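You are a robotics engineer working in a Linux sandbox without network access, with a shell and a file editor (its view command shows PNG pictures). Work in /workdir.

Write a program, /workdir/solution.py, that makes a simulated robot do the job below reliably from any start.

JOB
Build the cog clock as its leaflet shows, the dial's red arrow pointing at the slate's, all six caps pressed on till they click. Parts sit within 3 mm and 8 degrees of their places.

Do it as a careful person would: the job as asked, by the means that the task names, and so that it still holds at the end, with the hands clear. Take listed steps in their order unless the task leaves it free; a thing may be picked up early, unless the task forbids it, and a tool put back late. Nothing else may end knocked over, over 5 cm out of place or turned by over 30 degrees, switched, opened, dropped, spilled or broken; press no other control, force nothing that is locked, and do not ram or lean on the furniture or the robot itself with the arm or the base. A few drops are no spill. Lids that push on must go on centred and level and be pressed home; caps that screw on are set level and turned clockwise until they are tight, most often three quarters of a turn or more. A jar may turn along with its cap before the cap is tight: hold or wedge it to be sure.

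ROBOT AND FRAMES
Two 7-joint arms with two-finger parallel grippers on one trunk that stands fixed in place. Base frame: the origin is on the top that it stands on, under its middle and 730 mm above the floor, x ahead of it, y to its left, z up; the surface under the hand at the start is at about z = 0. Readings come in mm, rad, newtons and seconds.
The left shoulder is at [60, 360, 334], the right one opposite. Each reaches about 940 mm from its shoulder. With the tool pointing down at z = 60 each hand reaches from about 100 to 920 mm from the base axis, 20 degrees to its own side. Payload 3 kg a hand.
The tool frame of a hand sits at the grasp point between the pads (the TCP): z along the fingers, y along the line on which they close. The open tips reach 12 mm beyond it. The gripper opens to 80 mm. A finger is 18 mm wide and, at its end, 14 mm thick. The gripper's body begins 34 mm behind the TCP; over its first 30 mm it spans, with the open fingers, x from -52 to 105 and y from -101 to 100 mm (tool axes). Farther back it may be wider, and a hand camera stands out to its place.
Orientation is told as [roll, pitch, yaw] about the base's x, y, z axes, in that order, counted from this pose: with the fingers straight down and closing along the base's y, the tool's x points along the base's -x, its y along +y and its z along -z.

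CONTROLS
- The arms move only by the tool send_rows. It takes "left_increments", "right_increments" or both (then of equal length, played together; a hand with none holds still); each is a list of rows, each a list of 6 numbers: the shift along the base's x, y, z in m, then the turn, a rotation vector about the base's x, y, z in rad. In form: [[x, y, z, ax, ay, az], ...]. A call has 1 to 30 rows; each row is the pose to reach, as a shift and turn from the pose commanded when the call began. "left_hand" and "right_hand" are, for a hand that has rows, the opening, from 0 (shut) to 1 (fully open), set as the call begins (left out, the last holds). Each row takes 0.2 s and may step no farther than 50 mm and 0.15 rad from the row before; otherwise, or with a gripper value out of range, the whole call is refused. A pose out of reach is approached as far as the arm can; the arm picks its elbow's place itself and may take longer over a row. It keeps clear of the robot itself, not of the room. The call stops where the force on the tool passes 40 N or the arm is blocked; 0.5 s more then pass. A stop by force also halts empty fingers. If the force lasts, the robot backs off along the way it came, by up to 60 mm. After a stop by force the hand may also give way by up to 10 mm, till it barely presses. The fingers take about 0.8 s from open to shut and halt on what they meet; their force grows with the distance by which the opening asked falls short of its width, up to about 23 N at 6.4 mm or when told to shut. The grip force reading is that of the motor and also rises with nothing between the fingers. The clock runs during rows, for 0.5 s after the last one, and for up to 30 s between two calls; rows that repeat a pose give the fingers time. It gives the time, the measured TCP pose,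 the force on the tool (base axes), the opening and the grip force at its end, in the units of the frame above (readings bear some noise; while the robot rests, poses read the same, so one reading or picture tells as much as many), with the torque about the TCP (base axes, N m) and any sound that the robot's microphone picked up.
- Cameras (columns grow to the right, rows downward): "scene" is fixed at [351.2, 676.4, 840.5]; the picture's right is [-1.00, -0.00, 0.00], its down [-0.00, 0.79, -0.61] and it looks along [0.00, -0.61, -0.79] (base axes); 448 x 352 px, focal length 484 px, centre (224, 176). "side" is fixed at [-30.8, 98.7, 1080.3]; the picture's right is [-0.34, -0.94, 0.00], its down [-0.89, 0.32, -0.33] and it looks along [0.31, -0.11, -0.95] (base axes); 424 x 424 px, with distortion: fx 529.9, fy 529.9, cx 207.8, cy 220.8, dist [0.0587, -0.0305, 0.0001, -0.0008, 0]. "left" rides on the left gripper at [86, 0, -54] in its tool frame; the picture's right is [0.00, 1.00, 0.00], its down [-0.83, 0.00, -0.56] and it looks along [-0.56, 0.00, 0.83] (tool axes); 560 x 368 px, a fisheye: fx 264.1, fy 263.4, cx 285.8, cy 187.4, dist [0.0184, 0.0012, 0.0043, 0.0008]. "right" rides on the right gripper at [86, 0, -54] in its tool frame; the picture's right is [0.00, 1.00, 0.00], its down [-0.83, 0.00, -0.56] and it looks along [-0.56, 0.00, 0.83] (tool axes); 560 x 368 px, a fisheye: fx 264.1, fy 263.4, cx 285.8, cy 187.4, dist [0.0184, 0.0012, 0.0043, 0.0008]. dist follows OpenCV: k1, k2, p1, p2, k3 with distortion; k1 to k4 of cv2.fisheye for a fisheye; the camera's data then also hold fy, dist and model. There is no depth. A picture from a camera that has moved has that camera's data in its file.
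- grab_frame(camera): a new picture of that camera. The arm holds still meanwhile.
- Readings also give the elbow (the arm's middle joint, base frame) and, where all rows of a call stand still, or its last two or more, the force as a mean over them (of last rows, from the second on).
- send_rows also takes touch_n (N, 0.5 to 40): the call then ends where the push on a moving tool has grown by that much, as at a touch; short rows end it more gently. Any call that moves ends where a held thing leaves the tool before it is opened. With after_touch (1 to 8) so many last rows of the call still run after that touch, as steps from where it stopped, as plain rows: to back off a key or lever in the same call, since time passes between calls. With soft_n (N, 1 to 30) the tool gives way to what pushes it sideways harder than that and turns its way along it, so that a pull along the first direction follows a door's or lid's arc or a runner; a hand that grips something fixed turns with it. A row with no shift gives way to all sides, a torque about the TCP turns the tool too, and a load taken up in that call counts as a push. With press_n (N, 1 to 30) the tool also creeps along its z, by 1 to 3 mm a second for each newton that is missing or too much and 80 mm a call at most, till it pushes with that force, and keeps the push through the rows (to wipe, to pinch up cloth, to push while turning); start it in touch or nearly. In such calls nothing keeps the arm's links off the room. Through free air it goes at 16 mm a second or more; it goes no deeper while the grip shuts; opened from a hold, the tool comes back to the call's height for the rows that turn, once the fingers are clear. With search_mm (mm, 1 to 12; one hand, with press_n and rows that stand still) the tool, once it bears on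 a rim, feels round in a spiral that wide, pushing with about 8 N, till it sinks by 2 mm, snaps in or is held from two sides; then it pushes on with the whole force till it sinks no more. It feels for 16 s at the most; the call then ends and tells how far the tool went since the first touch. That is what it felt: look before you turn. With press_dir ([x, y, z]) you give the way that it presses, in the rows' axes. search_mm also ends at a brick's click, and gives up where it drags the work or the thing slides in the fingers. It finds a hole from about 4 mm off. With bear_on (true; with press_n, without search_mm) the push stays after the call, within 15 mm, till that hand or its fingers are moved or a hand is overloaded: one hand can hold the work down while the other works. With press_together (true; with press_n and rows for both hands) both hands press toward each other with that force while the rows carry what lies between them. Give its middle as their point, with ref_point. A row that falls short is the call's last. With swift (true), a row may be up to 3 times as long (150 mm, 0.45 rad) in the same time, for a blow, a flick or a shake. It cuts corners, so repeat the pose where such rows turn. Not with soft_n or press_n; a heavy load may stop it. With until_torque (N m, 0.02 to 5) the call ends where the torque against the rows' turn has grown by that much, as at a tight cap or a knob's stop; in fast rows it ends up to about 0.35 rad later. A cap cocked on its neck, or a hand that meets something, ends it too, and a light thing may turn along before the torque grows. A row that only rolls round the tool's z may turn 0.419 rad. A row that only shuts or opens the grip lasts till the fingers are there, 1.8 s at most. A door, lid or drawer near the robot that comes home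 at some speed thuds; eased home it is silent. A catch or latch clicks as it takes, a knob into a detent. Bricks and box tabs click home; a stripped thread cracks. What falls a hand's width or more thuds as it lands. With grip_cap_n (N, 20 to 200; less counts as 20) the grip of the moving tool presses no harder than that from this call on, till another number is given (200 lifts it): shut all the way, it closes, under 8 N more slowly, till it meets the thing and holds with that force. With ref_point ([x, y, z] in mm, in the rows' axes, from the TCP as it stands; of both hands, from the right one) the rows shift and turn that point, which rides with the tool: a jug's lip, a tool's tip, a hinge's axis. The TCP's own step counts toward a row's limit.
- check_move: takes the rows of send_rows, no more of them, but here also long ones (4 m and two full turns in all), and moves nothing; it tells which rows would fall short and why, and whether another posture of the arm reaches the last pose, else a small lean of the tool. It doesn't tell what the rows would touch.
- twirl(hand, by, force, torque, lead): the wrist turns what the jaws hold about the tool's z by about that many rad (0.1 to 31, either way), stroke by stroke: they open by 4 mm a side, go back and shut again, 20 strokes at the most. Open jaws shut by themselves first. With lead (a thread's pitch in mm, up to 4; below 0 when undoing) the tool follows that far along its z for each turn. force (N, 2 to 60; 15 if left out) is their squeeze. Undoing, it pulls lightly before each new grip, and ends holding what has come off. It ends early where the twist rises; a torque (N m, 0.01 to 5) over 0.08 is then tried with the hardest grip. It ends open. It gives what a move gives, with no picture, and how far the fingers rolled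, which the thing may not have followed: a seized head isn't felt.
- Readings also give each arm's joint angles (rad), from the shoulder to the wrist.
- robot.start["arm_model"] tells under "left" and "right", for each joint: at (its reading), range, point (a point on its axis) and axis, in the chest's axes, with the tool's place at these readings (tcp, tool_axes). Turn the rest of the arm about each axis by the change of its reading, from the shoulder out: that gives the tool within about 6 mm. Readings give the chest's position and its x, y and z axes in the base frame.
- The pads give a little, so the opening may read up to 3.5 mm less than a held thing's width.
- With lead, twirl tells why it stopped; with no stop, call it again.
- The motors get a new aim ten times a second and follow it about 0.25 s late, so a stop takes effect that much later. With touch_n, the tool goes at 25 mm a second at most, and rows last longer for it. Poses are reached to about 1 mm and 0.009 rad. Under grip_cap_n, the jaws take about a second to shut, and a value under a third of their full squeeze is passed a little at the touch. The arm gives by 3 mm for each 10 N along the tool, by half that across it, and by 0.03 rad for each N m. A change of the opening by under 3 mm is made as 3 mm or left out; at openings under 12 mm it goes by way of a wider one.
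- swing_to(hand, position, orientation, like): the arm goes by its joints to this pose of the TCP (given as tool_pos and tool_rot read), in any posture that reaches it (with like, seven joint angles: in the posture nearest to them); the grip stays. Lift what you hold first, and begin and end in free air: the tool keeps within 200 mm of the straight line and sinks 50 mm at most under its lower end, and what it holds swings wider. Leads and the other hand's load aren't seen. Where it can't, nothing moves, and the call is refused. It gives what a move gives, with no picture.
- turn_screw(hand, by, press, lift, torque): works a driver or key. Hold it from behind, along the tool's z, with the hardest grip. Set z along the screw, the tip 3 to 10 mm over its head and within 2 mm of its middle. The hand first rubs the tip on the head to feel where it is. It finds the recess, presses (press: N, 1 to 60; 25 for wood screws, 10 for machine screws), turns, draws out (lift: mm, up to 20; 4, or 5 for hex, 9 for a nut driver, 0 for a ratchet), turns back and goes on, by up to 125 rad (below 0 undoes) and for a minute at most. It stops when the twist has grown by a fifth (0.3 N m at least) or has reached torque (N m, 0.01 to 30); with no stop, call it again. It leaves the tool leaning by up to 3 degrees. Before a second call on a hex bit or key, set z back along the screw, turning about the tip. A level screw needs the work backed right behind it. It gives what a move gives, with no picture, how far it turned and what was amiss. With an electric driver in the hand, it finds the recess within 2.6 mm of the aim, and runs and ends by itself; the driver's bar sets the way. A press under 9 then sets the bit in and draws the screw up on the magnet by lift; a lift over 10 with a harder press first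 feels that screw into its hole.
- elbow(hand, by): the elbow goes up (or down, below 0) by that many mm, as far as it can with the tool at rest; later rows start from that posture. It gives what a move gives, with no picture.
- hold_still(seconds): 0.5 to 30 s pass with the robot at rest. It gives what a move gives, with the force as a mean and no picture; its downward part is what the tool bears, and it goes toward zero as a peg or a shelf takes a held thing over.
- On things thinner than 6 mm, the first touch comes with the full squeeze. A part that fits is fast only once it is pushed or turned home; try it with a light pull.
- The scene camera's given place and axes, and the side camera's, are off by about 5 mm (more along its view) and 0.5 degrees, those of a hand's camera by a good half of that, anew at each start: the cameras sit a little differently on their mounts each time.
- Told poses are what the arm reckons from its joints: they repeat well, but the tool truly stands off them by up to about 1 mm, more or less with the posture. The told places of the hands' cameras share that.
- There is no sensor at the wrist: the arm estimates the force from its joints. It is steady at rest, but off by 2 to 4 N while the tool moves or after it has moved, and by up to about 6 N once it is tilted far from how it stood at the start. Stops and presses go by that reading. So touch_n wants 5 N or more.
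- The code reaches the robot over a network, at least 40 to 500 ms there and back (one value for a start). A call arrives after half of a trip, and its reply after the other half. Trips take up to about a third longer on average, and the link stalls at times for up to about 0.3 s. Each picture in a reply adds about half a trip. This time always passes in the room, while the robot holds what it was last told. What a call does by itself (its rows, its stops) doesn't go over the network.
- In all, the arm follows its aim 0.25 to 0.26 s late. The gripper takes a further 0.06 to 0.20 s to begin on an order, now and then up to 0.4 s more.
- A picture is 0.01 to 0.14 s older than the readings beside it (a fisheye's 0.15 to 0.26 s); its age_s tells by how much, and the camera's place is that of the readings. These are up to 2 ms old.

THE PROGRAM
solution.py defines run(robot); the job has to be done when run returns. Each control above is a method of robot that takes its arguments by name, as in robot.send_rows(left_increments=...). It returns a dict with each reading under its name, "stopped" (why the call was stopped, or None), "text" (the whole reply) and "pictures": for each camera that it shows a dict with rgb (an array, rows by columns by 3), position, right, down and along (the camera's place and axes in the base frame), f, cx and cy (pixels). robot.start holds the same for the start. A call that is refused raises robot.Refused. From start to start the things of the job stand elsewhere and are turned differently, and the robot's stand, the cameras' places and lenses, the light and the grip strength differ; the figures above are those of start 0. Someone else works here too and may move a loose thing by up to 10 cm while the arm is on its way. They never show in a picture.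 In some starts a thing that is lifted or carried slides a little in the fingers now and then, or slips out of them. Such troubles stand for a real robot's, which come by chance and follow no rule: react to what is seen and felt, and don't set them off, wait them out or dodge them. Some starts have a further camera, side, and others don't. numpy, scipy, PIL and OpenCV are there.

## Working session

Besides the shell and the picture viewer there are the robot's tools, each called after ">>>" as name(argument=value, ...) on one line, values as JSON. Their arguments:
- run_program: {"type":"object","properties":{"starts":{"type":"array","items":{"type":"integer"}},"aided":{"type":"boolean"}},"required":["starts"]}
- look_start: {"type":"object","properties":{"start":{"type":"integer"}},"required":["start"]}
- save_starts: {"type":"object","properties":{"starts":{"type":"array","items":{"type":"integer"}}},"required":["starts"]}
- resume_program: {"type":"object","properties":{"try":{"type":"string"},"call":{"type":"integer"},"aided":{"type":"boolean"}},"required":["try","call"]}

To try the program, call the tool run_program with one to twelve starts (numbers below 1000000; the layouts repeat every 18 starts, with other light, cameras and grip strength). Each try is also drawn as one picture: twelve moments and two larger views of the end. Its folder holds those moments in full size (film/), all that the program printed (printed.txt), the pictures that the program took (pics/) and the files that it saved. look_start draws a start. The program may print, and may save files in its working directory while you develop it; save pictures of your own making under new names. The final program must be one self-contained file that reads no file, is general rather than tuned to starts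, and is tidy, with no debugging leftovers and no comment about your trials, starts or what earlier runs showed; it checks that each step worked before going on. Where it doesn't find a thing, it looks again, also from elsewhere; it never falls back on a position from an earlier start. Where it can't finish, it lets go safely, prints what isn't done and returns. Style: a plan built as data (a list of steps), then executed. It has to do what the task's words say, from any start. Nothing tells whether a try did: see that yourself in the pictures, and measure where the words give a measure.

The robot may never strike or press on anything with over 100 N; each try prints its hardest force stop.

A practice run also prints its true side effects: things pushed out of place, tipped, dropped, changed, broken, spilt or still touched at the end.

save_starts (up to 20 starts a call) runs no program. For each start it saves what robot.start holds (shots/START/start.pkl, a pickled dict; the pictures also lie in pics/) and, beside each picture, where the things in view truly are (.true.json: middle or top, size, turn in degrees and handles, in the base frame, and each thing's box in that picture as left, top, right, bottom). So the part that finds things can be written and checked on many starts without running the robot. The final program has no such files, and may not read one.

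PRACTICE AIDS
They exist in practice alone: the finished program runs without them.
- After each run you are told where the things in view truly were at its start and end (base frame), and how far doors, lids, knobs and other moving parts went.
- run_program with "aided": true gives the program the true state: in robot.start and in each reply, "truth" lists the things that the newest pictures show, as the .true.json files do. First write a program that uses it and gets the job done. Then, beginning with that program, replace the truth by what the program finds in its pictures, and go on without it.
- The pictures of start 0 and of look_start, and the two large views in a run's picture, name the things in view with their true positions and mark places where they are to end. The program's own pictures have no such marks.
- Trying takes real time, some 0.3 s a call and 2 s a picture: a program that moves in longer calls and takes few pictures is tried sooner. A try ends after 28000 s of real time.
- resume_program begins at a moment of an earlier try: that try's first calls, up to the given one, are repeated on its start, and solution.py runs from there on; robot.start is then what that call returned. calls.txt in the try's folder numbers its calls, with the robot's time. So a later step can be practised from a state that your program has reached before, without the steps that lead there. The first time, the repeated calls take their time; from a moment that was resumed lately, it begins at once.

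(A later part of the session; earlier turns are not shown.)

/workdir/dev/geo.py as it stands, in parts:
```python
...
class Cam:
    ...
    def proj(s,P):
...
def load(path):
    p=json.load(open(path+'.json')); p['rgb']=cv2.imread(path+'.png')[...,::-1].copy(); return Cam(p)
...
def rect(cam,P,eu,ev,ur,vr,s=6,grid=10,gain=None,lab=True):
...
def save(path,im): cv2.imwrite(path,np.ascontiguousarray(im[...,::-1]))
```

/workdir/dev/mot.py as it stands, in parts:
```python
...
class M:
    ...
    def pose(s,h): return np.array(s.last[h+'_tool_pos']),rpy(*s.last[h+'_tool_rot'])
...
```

View /workdir/view/s1.png

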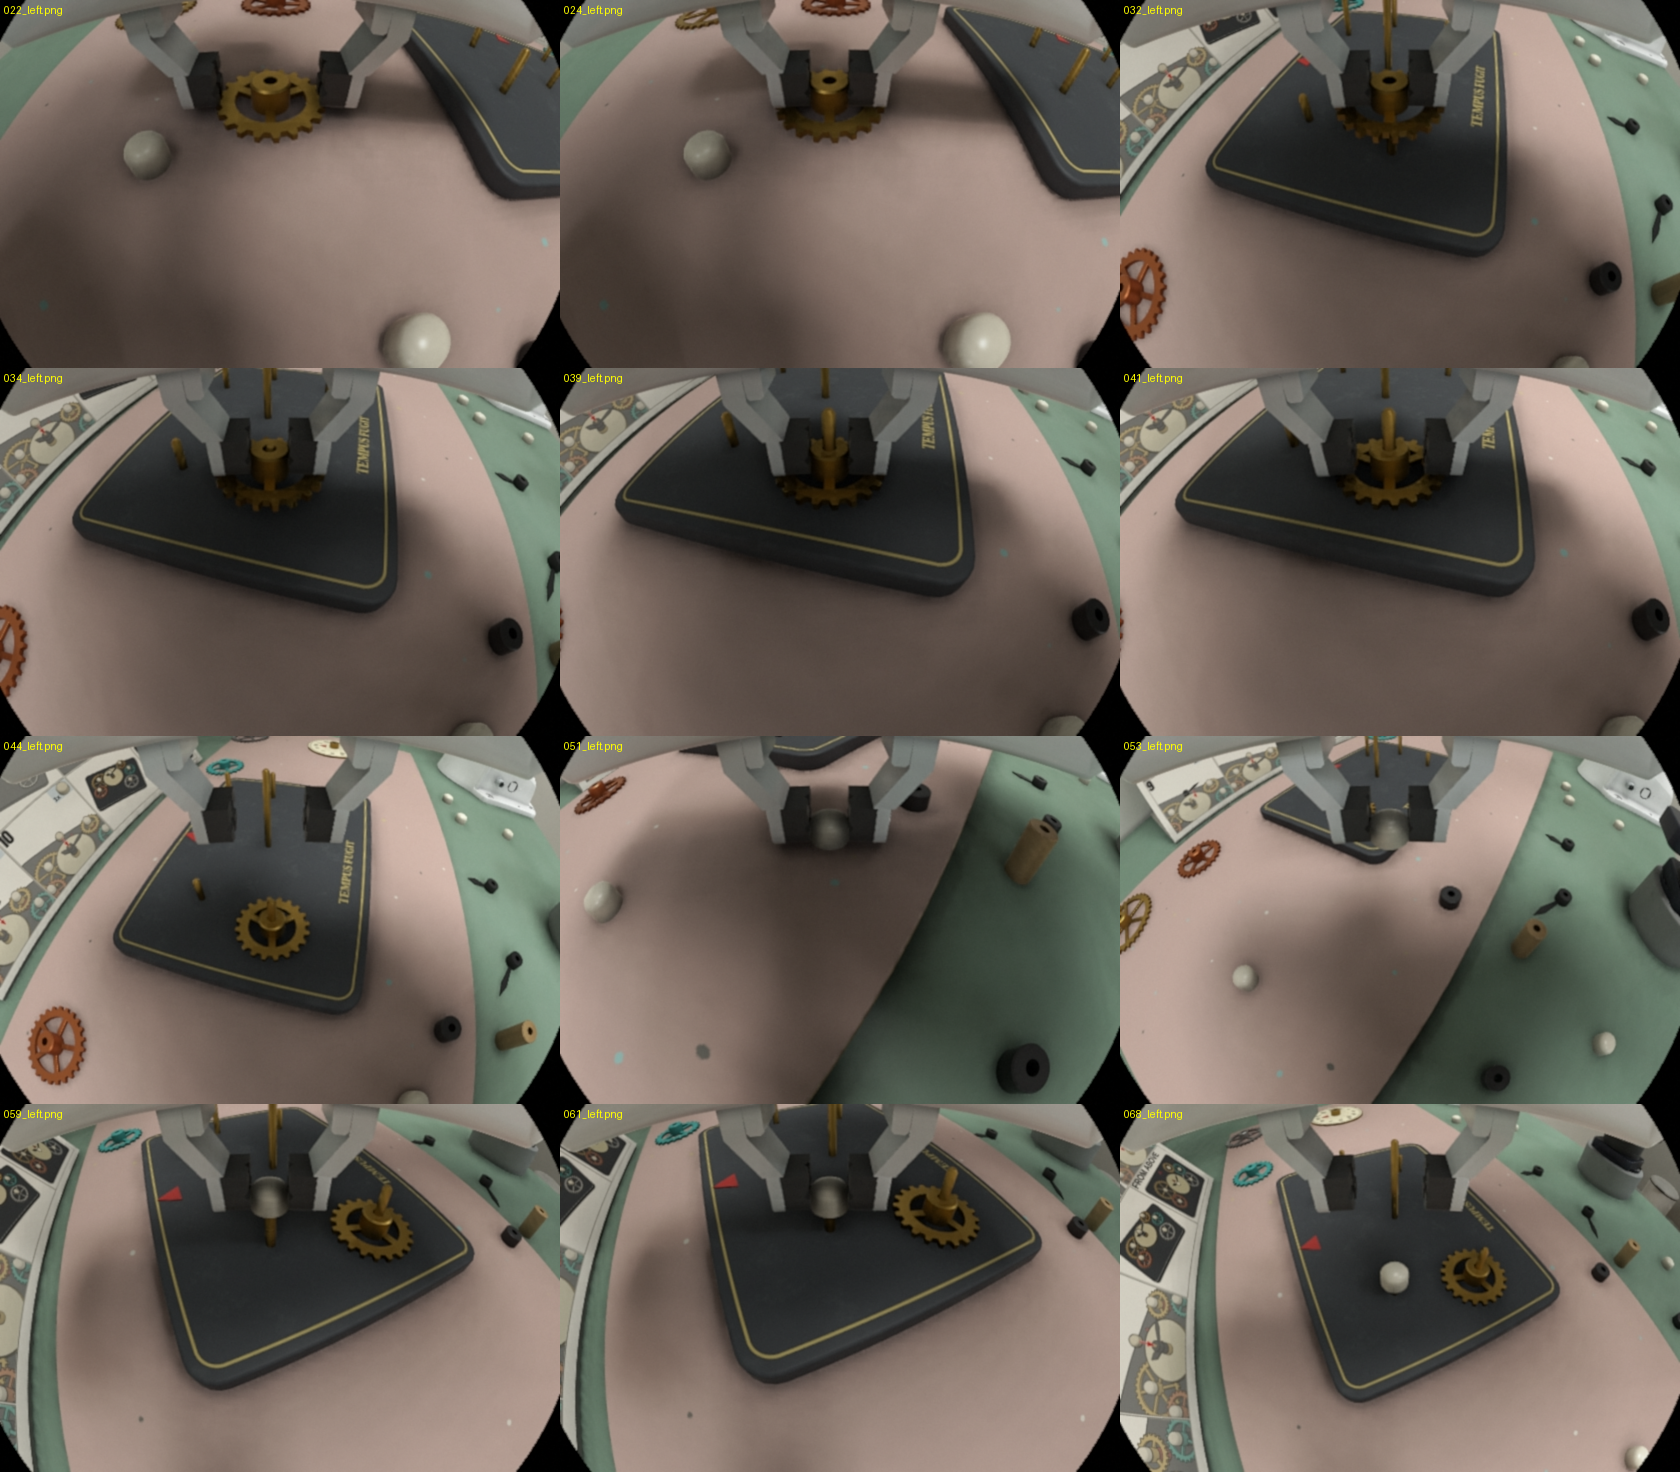

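```bash
cd /workdir; cat > /tmp/a.py <<'E'
import sys; sys.path.insert(0,'dev')
from geo import *
fs=['runs/009_start0/pics/007_left','runs/009_start5/pics/019_right','runs/010_start12/pics/007_left','runs/007_start1/pics/044_left']
out=[]
for f in fs:
    c=load(f); im=c.rgb[::-1,::-1][:130,50:510]
    im=(255*(im/255.)**0.7).astype(np.uint8)
    out.append(cv2.resize(im,None,fx=3,fy=3,interpolation=cv2.INTER_CUBIC))
save('view/a.png',np.vstack(out))
E
python /tmp/a.py; cat runs/009_start0/pics/007_left.json
```

```text
{"position": [418.8, 19.6, 299.2], "right": [0.0018, 1.0, -0.0012], "down": [1.0, -0.0018, 0.0037], "along": [0.0037, -0.0012, -1.0], "f": 264.1, "cx": 285.8, "cy": 187.4, "fy": 263.4, "dist": [0.0184, 0.0012, 0.0043, 0.0008], "model": "fisheye", "age_s": 0.239}
```

View /workdir/view/a.png

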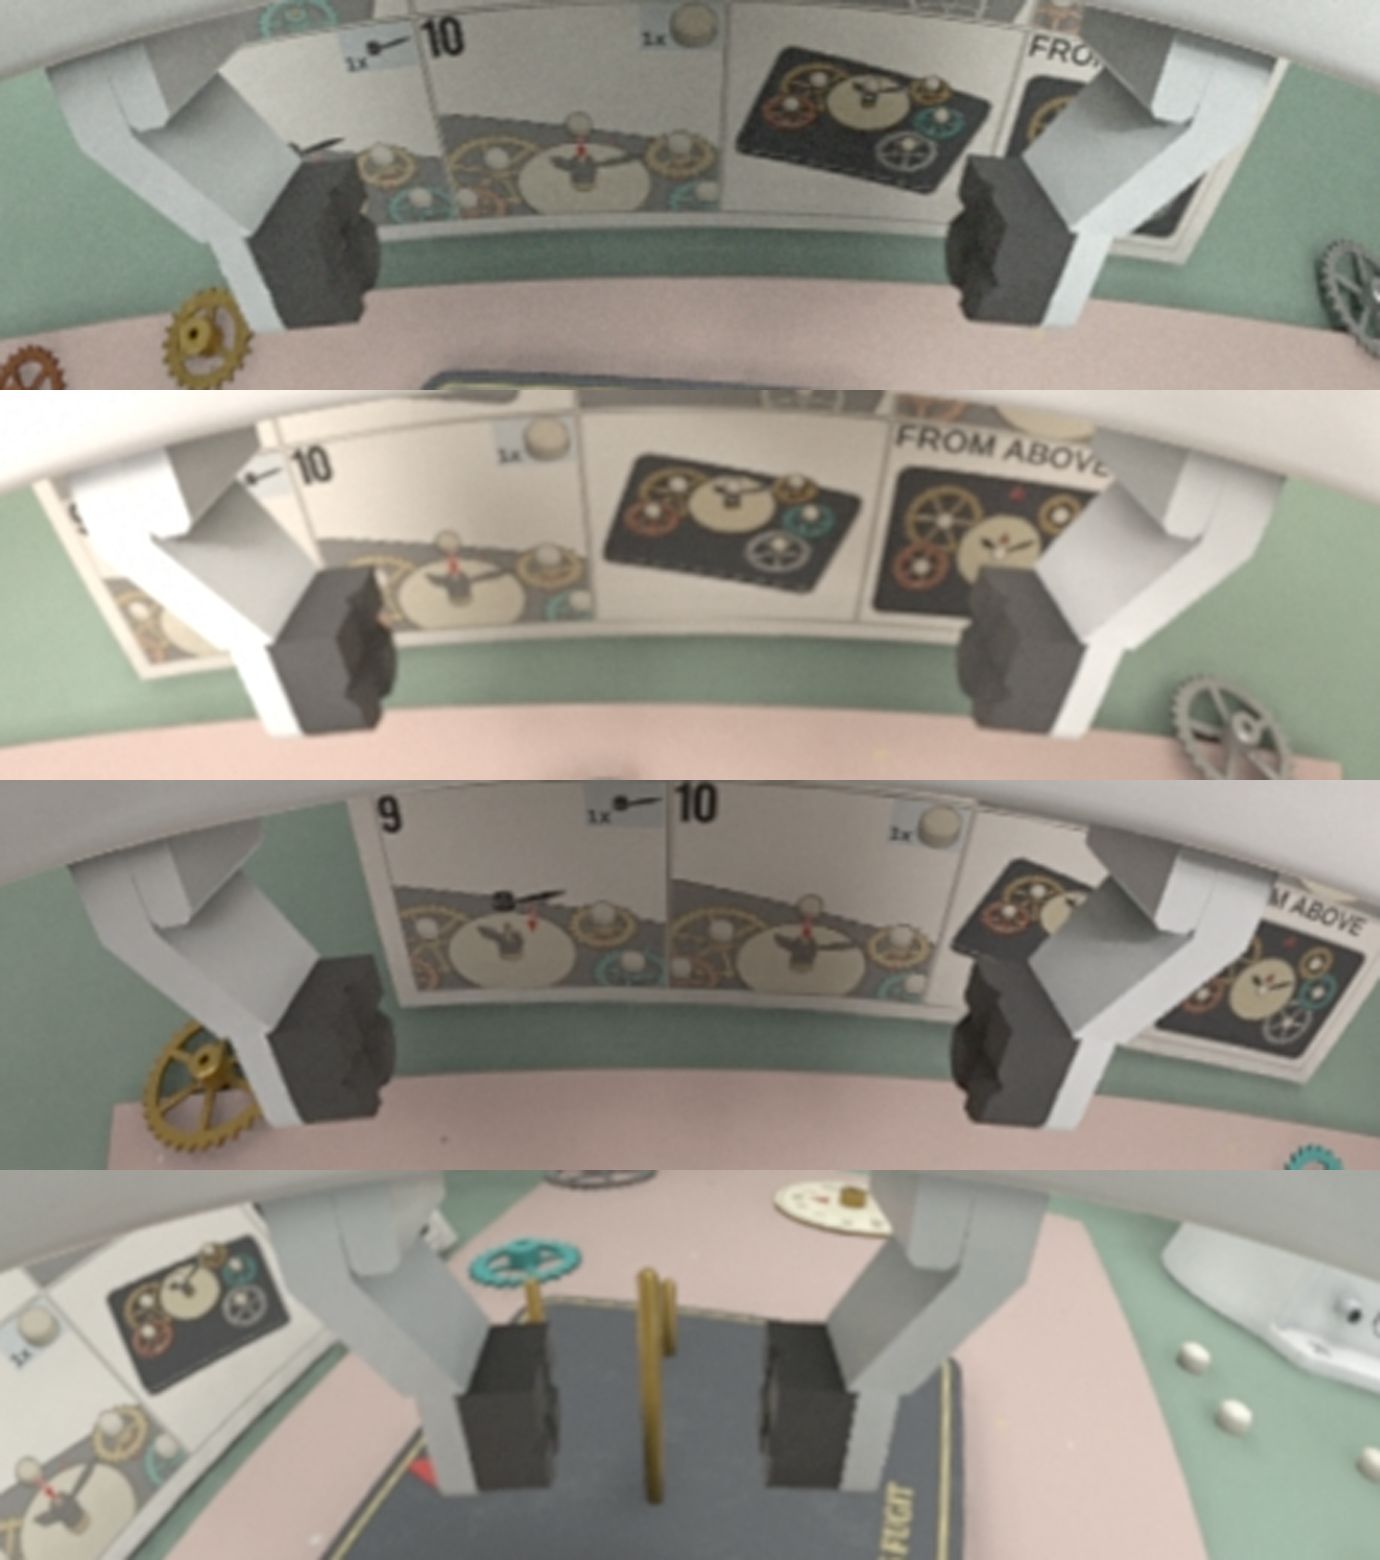

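```bash
cd /workdir; cat > dev/data.py <<'E'
import glob,json,numpy as np,cv2
def survey_dir(s): return glob.glob(f'/workdir/runs/0[01][890]_start{s}')[0]
def pic(path):
    p=json.load(open(path+'.json')); p['rgb']=cv2.imread(path+'.png')[...,::-1].copy(); return p
def survey(s):
    return [(f.split('_')[-1][:-4],f[:-4]) for f in sorted(glob.glob(survey_dir(s)+'/pics/*.png')) if '/000_' not in f]
def truth(s):
    seen={}
    for f in sorted(glob.glob(f'/workdir/shots/{s}/pics/*.true.json')):
        for t in json.load(open(f))['things']: seen[(t['name'],tuple(t['centre']))]=t
    return [seen[k] for k in sorted(seen)]
E
cat > /tmp/a.py <<'E'
import sys; sys.path.insert(0,'dev')
from geo import *; import data
import collections
np.set_printoptions(precision=2,suppress=True,linewidth=200)
def ch(v): l=np.log(v+4.); return np.array([l[0]-l[1],l[2]-l[1],l.mean()])
acc=collections.defaultdict(list)
for s in range(18):
    T=data.truth(s); sl=[t for t in T if 'slate' in t['name']][0]
    row=[]
    for h in('left','right'):
        cams=[load(f) for a,f in data.survey(s) if a==h]
        palm=np.median([ch(np.median(c.rgb[355:366,230:340].reshape(-1,3),0)) for c in cams],0)
        B=[];G=[]
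        for c in cams:
            l=np.log(cv2.blur(c.rgb.astype(np.float32),(3,3))+4); a=l[...,0]-l[...,1]-palm[0]; b=l[...,2]-l[...,1]-palm[1]
            m=np.zeros(a.shape,bool); m[20:240,100:460]=1
            B.append([np.median(x[m&(a>0.08)&(a<0.3)]) for x in(a,b,l.mean(2))]); G.append([np.median(x[m&(a<-0.15)]) if (m&(a<-0.15)).any() else np.nan for x in(a,b,l.mean(2))])
            for t in T:
                if t['tilt'] or 'slate' in t['name']: continue
                P=np.array(t['centre'])+[0,0,2]
                if 'wheel' in t['name'] or 'dial' in t['name']:
                    r=t['size'][0]/2-5.5; an=np.arange(12)*.52; P=P+np.c_[r*np.cos(an),r*np.sin(an),an*0-5]
                    if 'dial' in t['name']: P=np.array(t['centre'])+np.c_[18*np.cos(an),18*np.sin(an),an*0-3]
                else: P=P[None]
                px=c.proj(P)
                if (px[:,0]>60).all() and (px[:,0]<500).all() and (px[:,1]>10).all() and (px[:,1]<245).all() and np.linalg.norm(P[0]-c.pos)<350:
                    # shift by finger offset is ignored
                    i=px.round().astype(int); v=np.median(c.rgb[i[:,1],i[:,0]],0); x=ch(v); acc[t['name']].append([x[0]-palm[0],x[1]-palm[1],x[2]-B[-1][2]])
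        row+=[palm,np.median(B,0),np.nanmedian(G,0)]
    print(s,*row)
for k,v in acc.items(): print(k,len(v),*np.percentile(v,[15,50,85],axis=0))
E
python /tmp/a.py 2>&1 | grep -v Warn
```

```text
  row+=[palm,np.median(B,0),np.nanmedian(G,0)]
0 [-0.04 -0.12  4.72] [0.16 0.04 5.05] [-0.15 -0.03  4.76] [-0.17 -0.14  4.71] [0.28 0.07 5.02] [-0.41  0.08  4.56]
1 [ 0.03 -0.11  4.68] [0.1  0.03 4.99] [-0.2  -0.03  4.77] [ 0.06 -0.15  4.78] [0.1  0.05 5.09] [-0.2  -0.02  4.74]
2 [-0.03 -0.14  4.77] [0.22 0.04 5.16] [nan nan nan] [-0.16 -0.14  4.78] [0.29 0.07 5.11] [-0.38  0.08  4.7 ]
3 [ 0.1  -0.19  4.79] [0.12 0.03 5.07] [-0.17 -0.03  4.87] [-0.01 -0.18  4.91] [0.21 0.06 4.97] [-0.44  0.08  4.76]
4 [-0.08 -0.1   4.58] [0.2  0.04 5.03] [-0.43  0.06  4.65] [-0.02 -0.1   4.56] [0.11 0.05 5.03] [-0.2  -0.02  4.68]
5 [-0.   -0.13  4.75] [0.18 0.04 5.07] [-0.15 -0.04  4.7 ] [ 0.09 -0.14  4.97] [0.1  0.03 5.18] [-0.19 -0.04  4.8 ]
6 [-0.09 -0.07  4.62] [0.24 0.04 4.97] [nan nan nan] [ 0.04 -0.09  4.59] [0.11 0.03 4.96] [-0.2  -0.03  4.58]
7 [ 0.05 -0.11  4.81] [0.1  0.04 5.07] [-0.2  -0.02  4.82] [ 0.01 -0.11  4.87] [0.09 0.06 4.98] [-0.21 -0.    4.68]
8 [ 0.08 -0.12  4.79] [0.1  0.03 5.07] [-0.2  -0.04  4.77] [ 0.11 -0.16  4.58] [0.09 0.06 4.74] [-0.22 -0.    4.55]
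9 [ 0.02 -0.19  4.53] [0.17 0.06 5.08] [-0.16  0.    4.71] [-0.04 -0.12  4.58] [0.14 0.04 4.84] [-0.17 -0.02  4.44]
10 [-0.03 -0.17  4.43] [0.23 0.04 4.84] [nan nan nan] [ 0.06 -0.15  4.44] [0.12 0.01 4.69] [-0.19 -0.05  4.29]
11 [-0.04 -0.14  4.77] [0.18 0.04 5.13] [-0.31 -0.    4.14] [ 0.07 -0.18  4.78] [0.1  0.05 5.05] [-0.2  -0.03  4.68]
12 [-0.01 -0.11  4.65] [0.2  0.03 4.88] [nan nan nan] [ 0.01 -0.12  4.58] [0.16 0.04 4.92] [-0.15 -0.03  4.65]
13 [-0.03 -0.04  4.8 ] [ 0.13 -0.02  5.01] [-0.17 -0.08  4.88] [ 0.08 -0.12  4.55] [0.12 0.03 4.9 ] [-0.19 -0.03  4.56]
14 [ 0.06 -0.15  4.96] [0.16 0.03 5.17] [-0.15 -0.05  4.82] [-0.03 -0.17  4.95] [0.24 0.05 5.06] [-0.44  0.07  4.84]
15 [ 0.04 -0.11  4.54] [0.13 0.03 5.01] [-0.18 -0.03  4.73] [-0.15 -0.15  4.61] [0.29 0.07 5.02] [-0.34  0.08  4.66]
16 [-0.06 -0.11  4.79] [0.21 0.04 5.  ] [-0.32 -0.01  4.02] [ 0.06 -0.13  4.79] [0.1  0.03 4.93] [-0.21 -0.04  4.59]
17 [-0.06 -0.11  4.38] [0.19 0.06 4.92] [-0.15 -0.01  4.63] [-0.08 -0.12  4.46] [0.19 0.07 5.04] [-0.47  0.08  4.65]
big brass wheel 18 [ 0.16 -0.49 -0.3 ] [ 0.2  -0.46 -0.1 ] [ 0.28 -0.35  0.04]
middle spacer 21 [ 0.46  0.02 -1.  ] [ 0.71  0.08 -0.61] [ 0.85  0.1  -0.41]
hour hand 33 [-0.06  0.01 -1.28] [ 0.1   0.05 -0.75] [ 0.2   0.09 -0.11]
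small brass wheel 48 [ 0.09 -0.57 -0.57] [ 0.21 -0.47 -0.36] [ 0.31 -0.23  0.16]
pearl cap 94 [-0.01  0.    0.05] [0.05 0.02 0.25] [0.12 0.04 0.45]
short spacer 68 [-0.04  0.05 -1.52] [ 0.05  0.08 -0.93] [ 0.14  0.11 -0.68]
tall spacer 28 [ 0.15 -0.27 -0.77] [ 0.23 -0.2  -0.3 ] [ 0.33 -0.16  0.01]
clock dial 24 [-0.02 -0.04  0.16] [-0.   -0.02  0.22] [ 0.18 -0.    0.27]
teal wheel 42 [-0.71  0.05 -0.41] [-0.55  0.06 -0.3 ] [-0.4   0.09 -0.2 ]
copper wheel 40 [ 0.35 -0.38 -0.73] [ 0.5  -0.28 -0.5 ] [ 0.58 -0.16 -0.04]
minute hand 34 [-0.11  0.   -0.94] [ 0.05  0.04 -0.56] [0.15 0.08 0.08]
big steel wheel 4 [-0.05  0.07 -0.16] [0.01 0.09 0.04] [0.05 0.12 0.24]
```

```bash
cd /workdir; cat > /tmp/a.py <<'E'
import sys; sys.path.insert(0,'dev')
from geo import *; import data
out=[]
for s,i in((0,3),(10,7),(8,8),(14,2)):
    c=load(data.survey(s)[i][1])
    l=np.log(cv2.GaussianBlur(c.rgb.astype(np.float32),(0,0),0.8)+4); a=l[...,0]-l[...,1]; b=l[...,2]-l[...,1]
    m=(a>np.percentile(a[20:240,100:460],80)-0.05); a0=np.median(a[m]); b0=np.median(b[m])
    f=lambda x,lo,hi: cv2.applyColorMap((np.clip((x-lo)/(hi-lo),0,1)*255).astype(np.uint8),cv2.COLORMAP_TURBO)[...,::-1]
    out.append(np.hstack([x[::-1,::-1] for x in(c.rgb,f(a-a0,-.5,.2),f(b-b0,-.3,.2))]))
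save('view/a.png',np.vstack(out))
E
python /tmp/a.py
```

```text
(no output)
```

View /workdir/view/a.png

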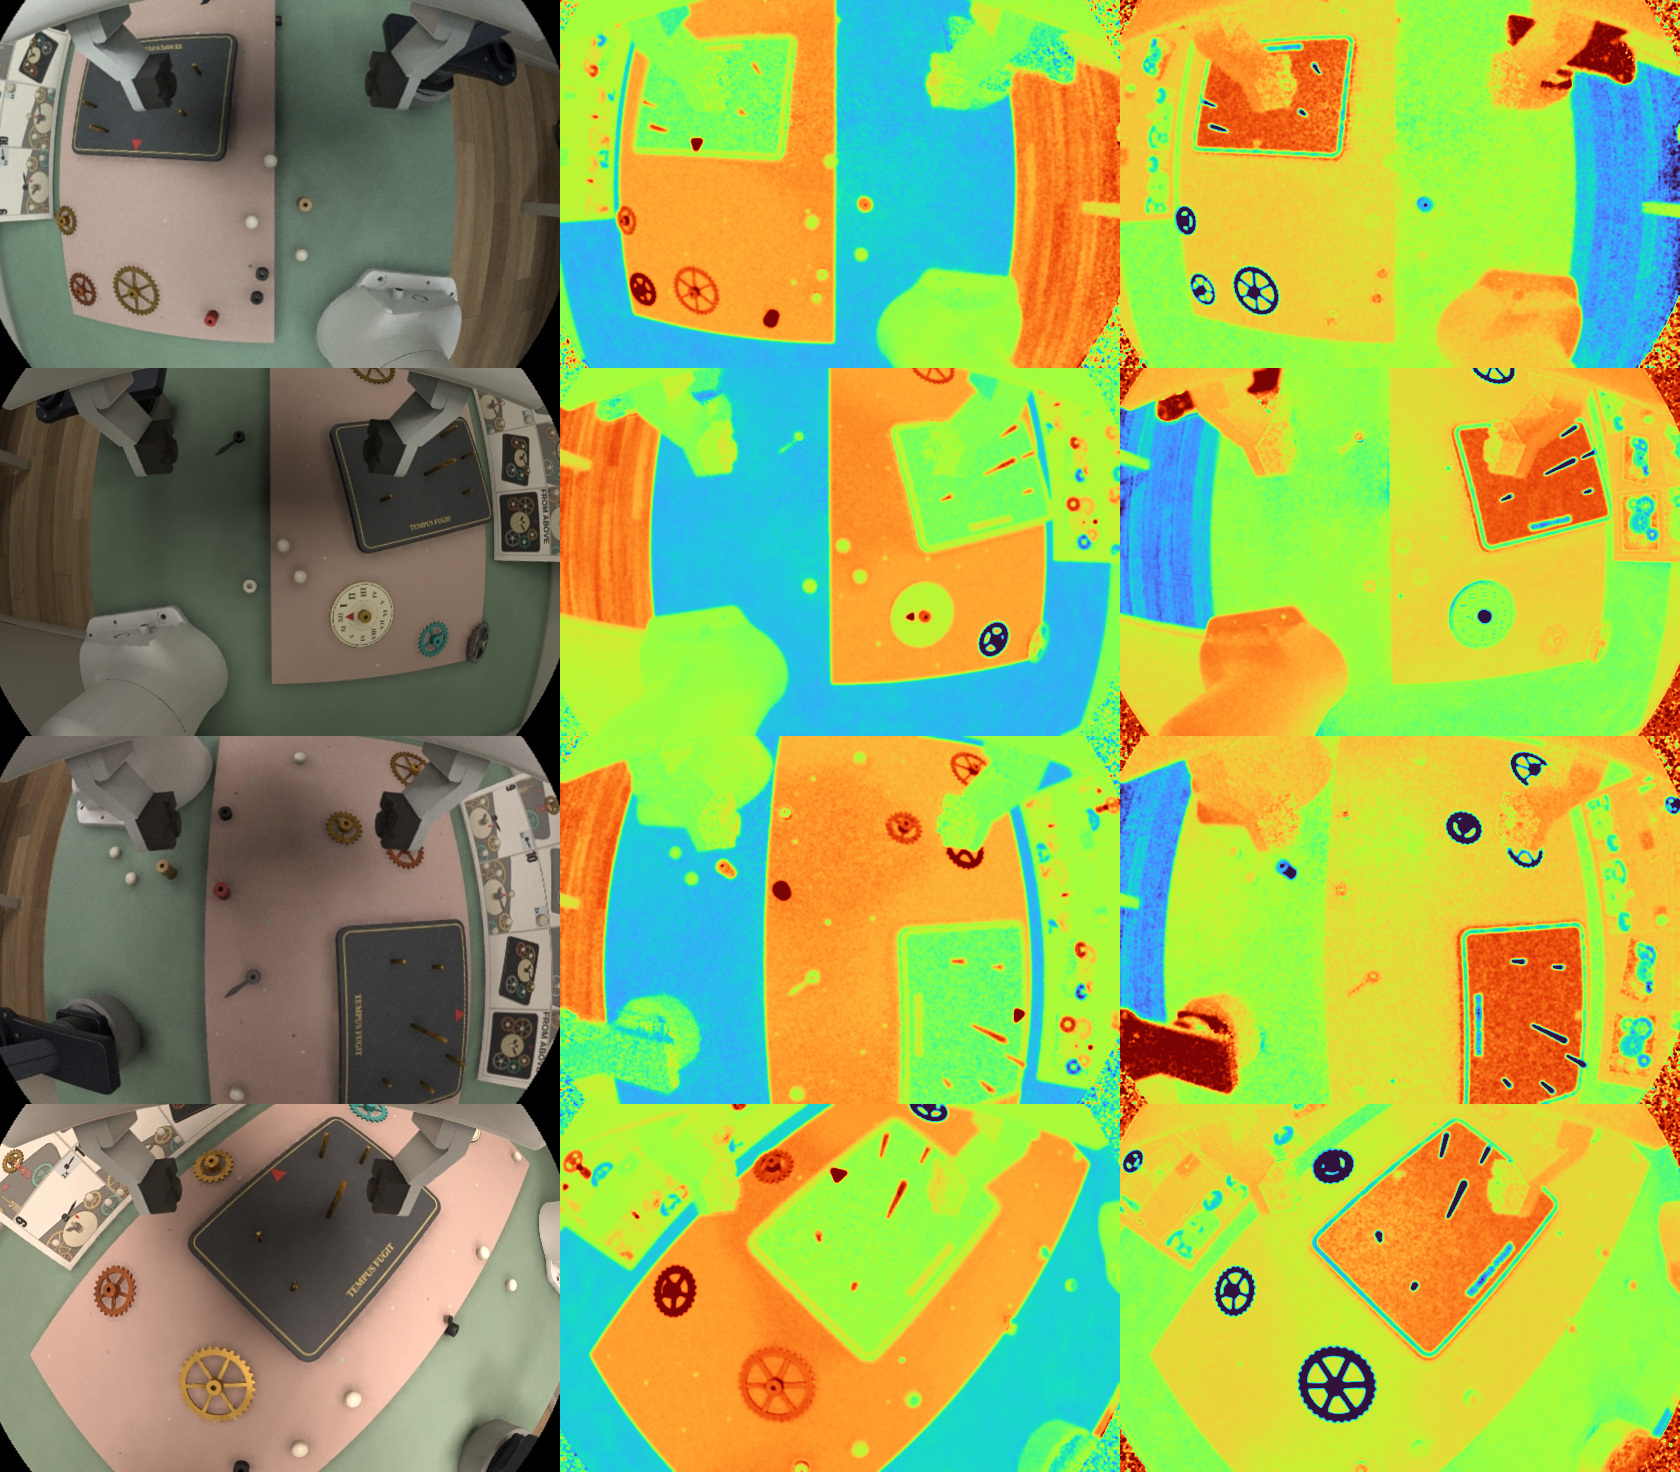

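```bash
mkdir -p /workdir/dev/src; cd /workdir; cat > dev/src/10_geometry.py <<'E'
from dataclasses import dataclass
from itertools import product

import cv2
import numpy as np
from scipy.spatial.transform import Rotation

# ---------------------------------------------------------------- geometry

X, Y, Z = np.eye(3)
TOOL_DOWN = np.diag([-1.0, 1.0, -1.0])


def unit(v):
    return v / (np.linalg.norm(v, axis=-1, keepdims=True) + 1e-12)


def turn(axis, degrees):
    return Rotation.from_rotvec(np.radians(degrees) * unit(np.asarray(axis, float))).as_matrix()


def rotvec(rot):
    return Rotation.from_matrix(rot).as_rotvec()


def angle(u, v):
    return np.degrees(np.arccos(np.clip(unit(u) @ unit(v), -1, 1)))


def wrap(degrees, period=360):
    return (degrees + period / 2) % period - period / 2


def bearing(v):
    return np.degrees(np.arctan2(v[1], v[0]))


def swing(u, v):
    """The least rotation that takes direction u to direction v."""
    normal = np.cross(u, v)
    return turn(normal if np.linalg.norm(normal) > 1e-9 else X, angle(u, v))


def circle(radius, sides=24):
    t = np.arange(sides) * 2 * np.pi / sides
    return radius * np.c_[np.cos(t), np.sin(t)]


class Pose:
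    """A rigid transform: position in mm and rotation matrix."""

    def __init__(self, pos=(0, 0, 0), rot=np.eye(3)):
        self.pos, self.rot = np.array(pos, float), np.array(rot, float)

    def __matmul__(self, other):
        if isinstance(other, Pose):
            return Pose(self @ other.pos, self.rot @ other.rot)
        return np.asarray(other, float) @ self.rot.T + self.pos

    @property
    def inv(self):
        return Pose(-self.rot.T @ self.pos, self.rot.T)

    @property
    def axis(self):
        return self.rot[:, 2]

    @property
    def tilt(self):
        return angle(self.axis, Z)

    @property
    def yaw(self):
        return bearing((swing(self.axis, Z) @ self.rot)[:, 0])

    def shifted(self, by):
        return Pose(self.pos + by, self.rot)

    def turned(self, rot, about=None):
        about = self.pos if about is None else about
        return Pose(about + rot @ (self.pos - about), rot @ self.rot)

    def level(self):
        return self.turned(swing(self.axis, Z))

    def toward(self, other, share):
        rot = Rotation.from_rotvec(share * rotvec(other.rot @ self.rot.T)).as_matrix()
        return Pose(self.pos + share * (other.pos - self.pos), rot @ self.rot)

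    def gap(self, other):
        """Distance in mm and angle in degrees to another pose."""
        return np.linalg.norm(other.pos - self.pos), np.degrees(np.linalg.norm(rotvec(other.rot @ self.rot.T)))


E
cat > dev/src/20_shapes.py <<'E'
# ---------------------------------------------------------------- shapes


class Solid:
    """A convex solid, as the planes that bound it."""

    def __init__(self, normals, points):
        self.normals = np.array(normals, float)
        self.offsets = np.einsum("ij,ij->i", self.normals, np.array(points, float))

    @classmethod
    def box(cls, low, high):
        return cls([-X, -Y, -Z, X, Y, Z], [low] * 3 + [high] * 3)

    def distance(self, points):
        return (points @ self.normals.T - self.offsets).max(axis=-1)

    def hides(self, points, eye, shrink=0.15):
        """Which of the points the solid hides from the eye."""
        start = points @ self.normals.T - self.offsets + shrink
        rate = self.normals @ eye - self.offsets + shrink - start
        crossing = -start / np.where(np.abs(rate) < 1e-9, 1e-9, rate)
        enter = np.where(rate < 0, crossing, 0).max(axis=1)
        leave = np.where(rate < 0, 1, crossing).min(axis=1)
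        return np.maximum(enter, 0) < np.minimum(leave, 1)


class Shape:
    """A rigid thing as short pieces of edge, each between two faces, and as convex solids."""

    SMOOTH, CREASE, PAINT = range(3)

    def __init__(self, spacing=2.0):
        self.spacing = spacing
        self.solids = []
        self.points, self.along, self.face_a, self.face_b = (np.zeros((0, 3)) for _ in range(4))
        self.style = np.zeros(0, int)

    def edge(self, start, end, face_a, face_b, style):
        """For paint, face_a is the surface's normal and face_b points to the darker side."""
        start, end = np.array(start, float), np.array(end, float)
        n = max(1, round(np.linalg.norm(end - start) / self.spacing))
        step = (end - start) / n
        self.points = np.vstack([self.points, start + np.outer(np.arange(n) + 0.5, step)])
        self.along = np.vstack([self.along, np.tile(step, (n, 1))])
        self.face_a = np.vstack([self.face_a, np.tile(face_a, (n, 1))])
        self.face_b = np.vstack([self.face_b, np.tile(face_b, (n, 1))])
        self.style = np.r_[self.style, [style] * n]

    def stack(self, outline, layers, convex=True):
        """A body swept from an anticlockwise outline through layers of (scale, height)."""
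        rings = np.array([np.c_[np.array(outline) * scale, [z] * len(outline)] for scale, z in layers])
        ahead = np.roll(rings, -1, axis=1)
        sides = unit(np.cross(ahead[:-1] - rings[:-1], rings[1:] - rings[:-1]))
        faces = np.concatenate([[[-Z] * len(outline)], sides, [[Z] * len(outline)]])

        def add(start, end, face_a, face_b):
            self.edge(start, end, face_a, face_b, self.CREASE if angle(face_a, face_b) > 50 else self.SMOOTH)

        for k, i in product(range(len(rings)), range(len(outline))):
            add(rings[k, i], ahead[k, i], faces[k, i], faces[k + 1, i])
            if k < len(sides):
                add(rings[k, i], rings[k + 1, i], sides[k, i - 1], sides[k, i])
        if convex:
            self.solids.append(Solid([-Z, Z, *sides.reshape(-1, 3)], [rings[0, 0], rings[-1, 0], *rings[:-1].reshape(-1, 3)]))
        return self

    def prism(self, outline, low, high, convex=True):
        return self.stack(outline, [(1, low), (1, high)], convex)

    def paint(self, outline, z, normal=Z, dark_inside=True):
        """The border of a patch of colour, or of a hole, on a flat face."""
        ring = np.c_[outline, [z] * len(outline)]
        for start, end in zip(ring, np.roll(ring, -1, axis=0)):
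            self.edge(start, end, normal, unit(np.cross(Z, end - start)) * (1 if dark_inside else -1), self.PAINT)
        return self


E
cat > /tmp/a.py <<'E'
import sys; sys.path.insert(0,'dev')
from geo import *; import data
d='runs/006_start9/pics/'
T={t['name']:t for t in data.truth(9)}
out=[]
for f,n in(('015_left','big brass wheel'),('009_left','copper wheel'),('003_left','small brass wheel'),('032_right','teal wheel'),('024_right','clock dial'),('040_right','minute hand')):
    c=load(d+f); t=T[n]; y=np.radians(t['yaw']); eu=[np.cos(y),np.sin(y),0]; ev=[np.sin(y),-np.cos(y),0]
    P=np.array(t['centre']); P[2]=15
    out.append(rect(c,P,eu,ev,(-48,48),(-48,48),s=6,gain=0.7,grid=10))
save('view/a.png',np.vstack([np.hstack(out[:3]),np.hstack(out[3:])]))
E
python /tmp/a.py
```

```text
(no output)
```

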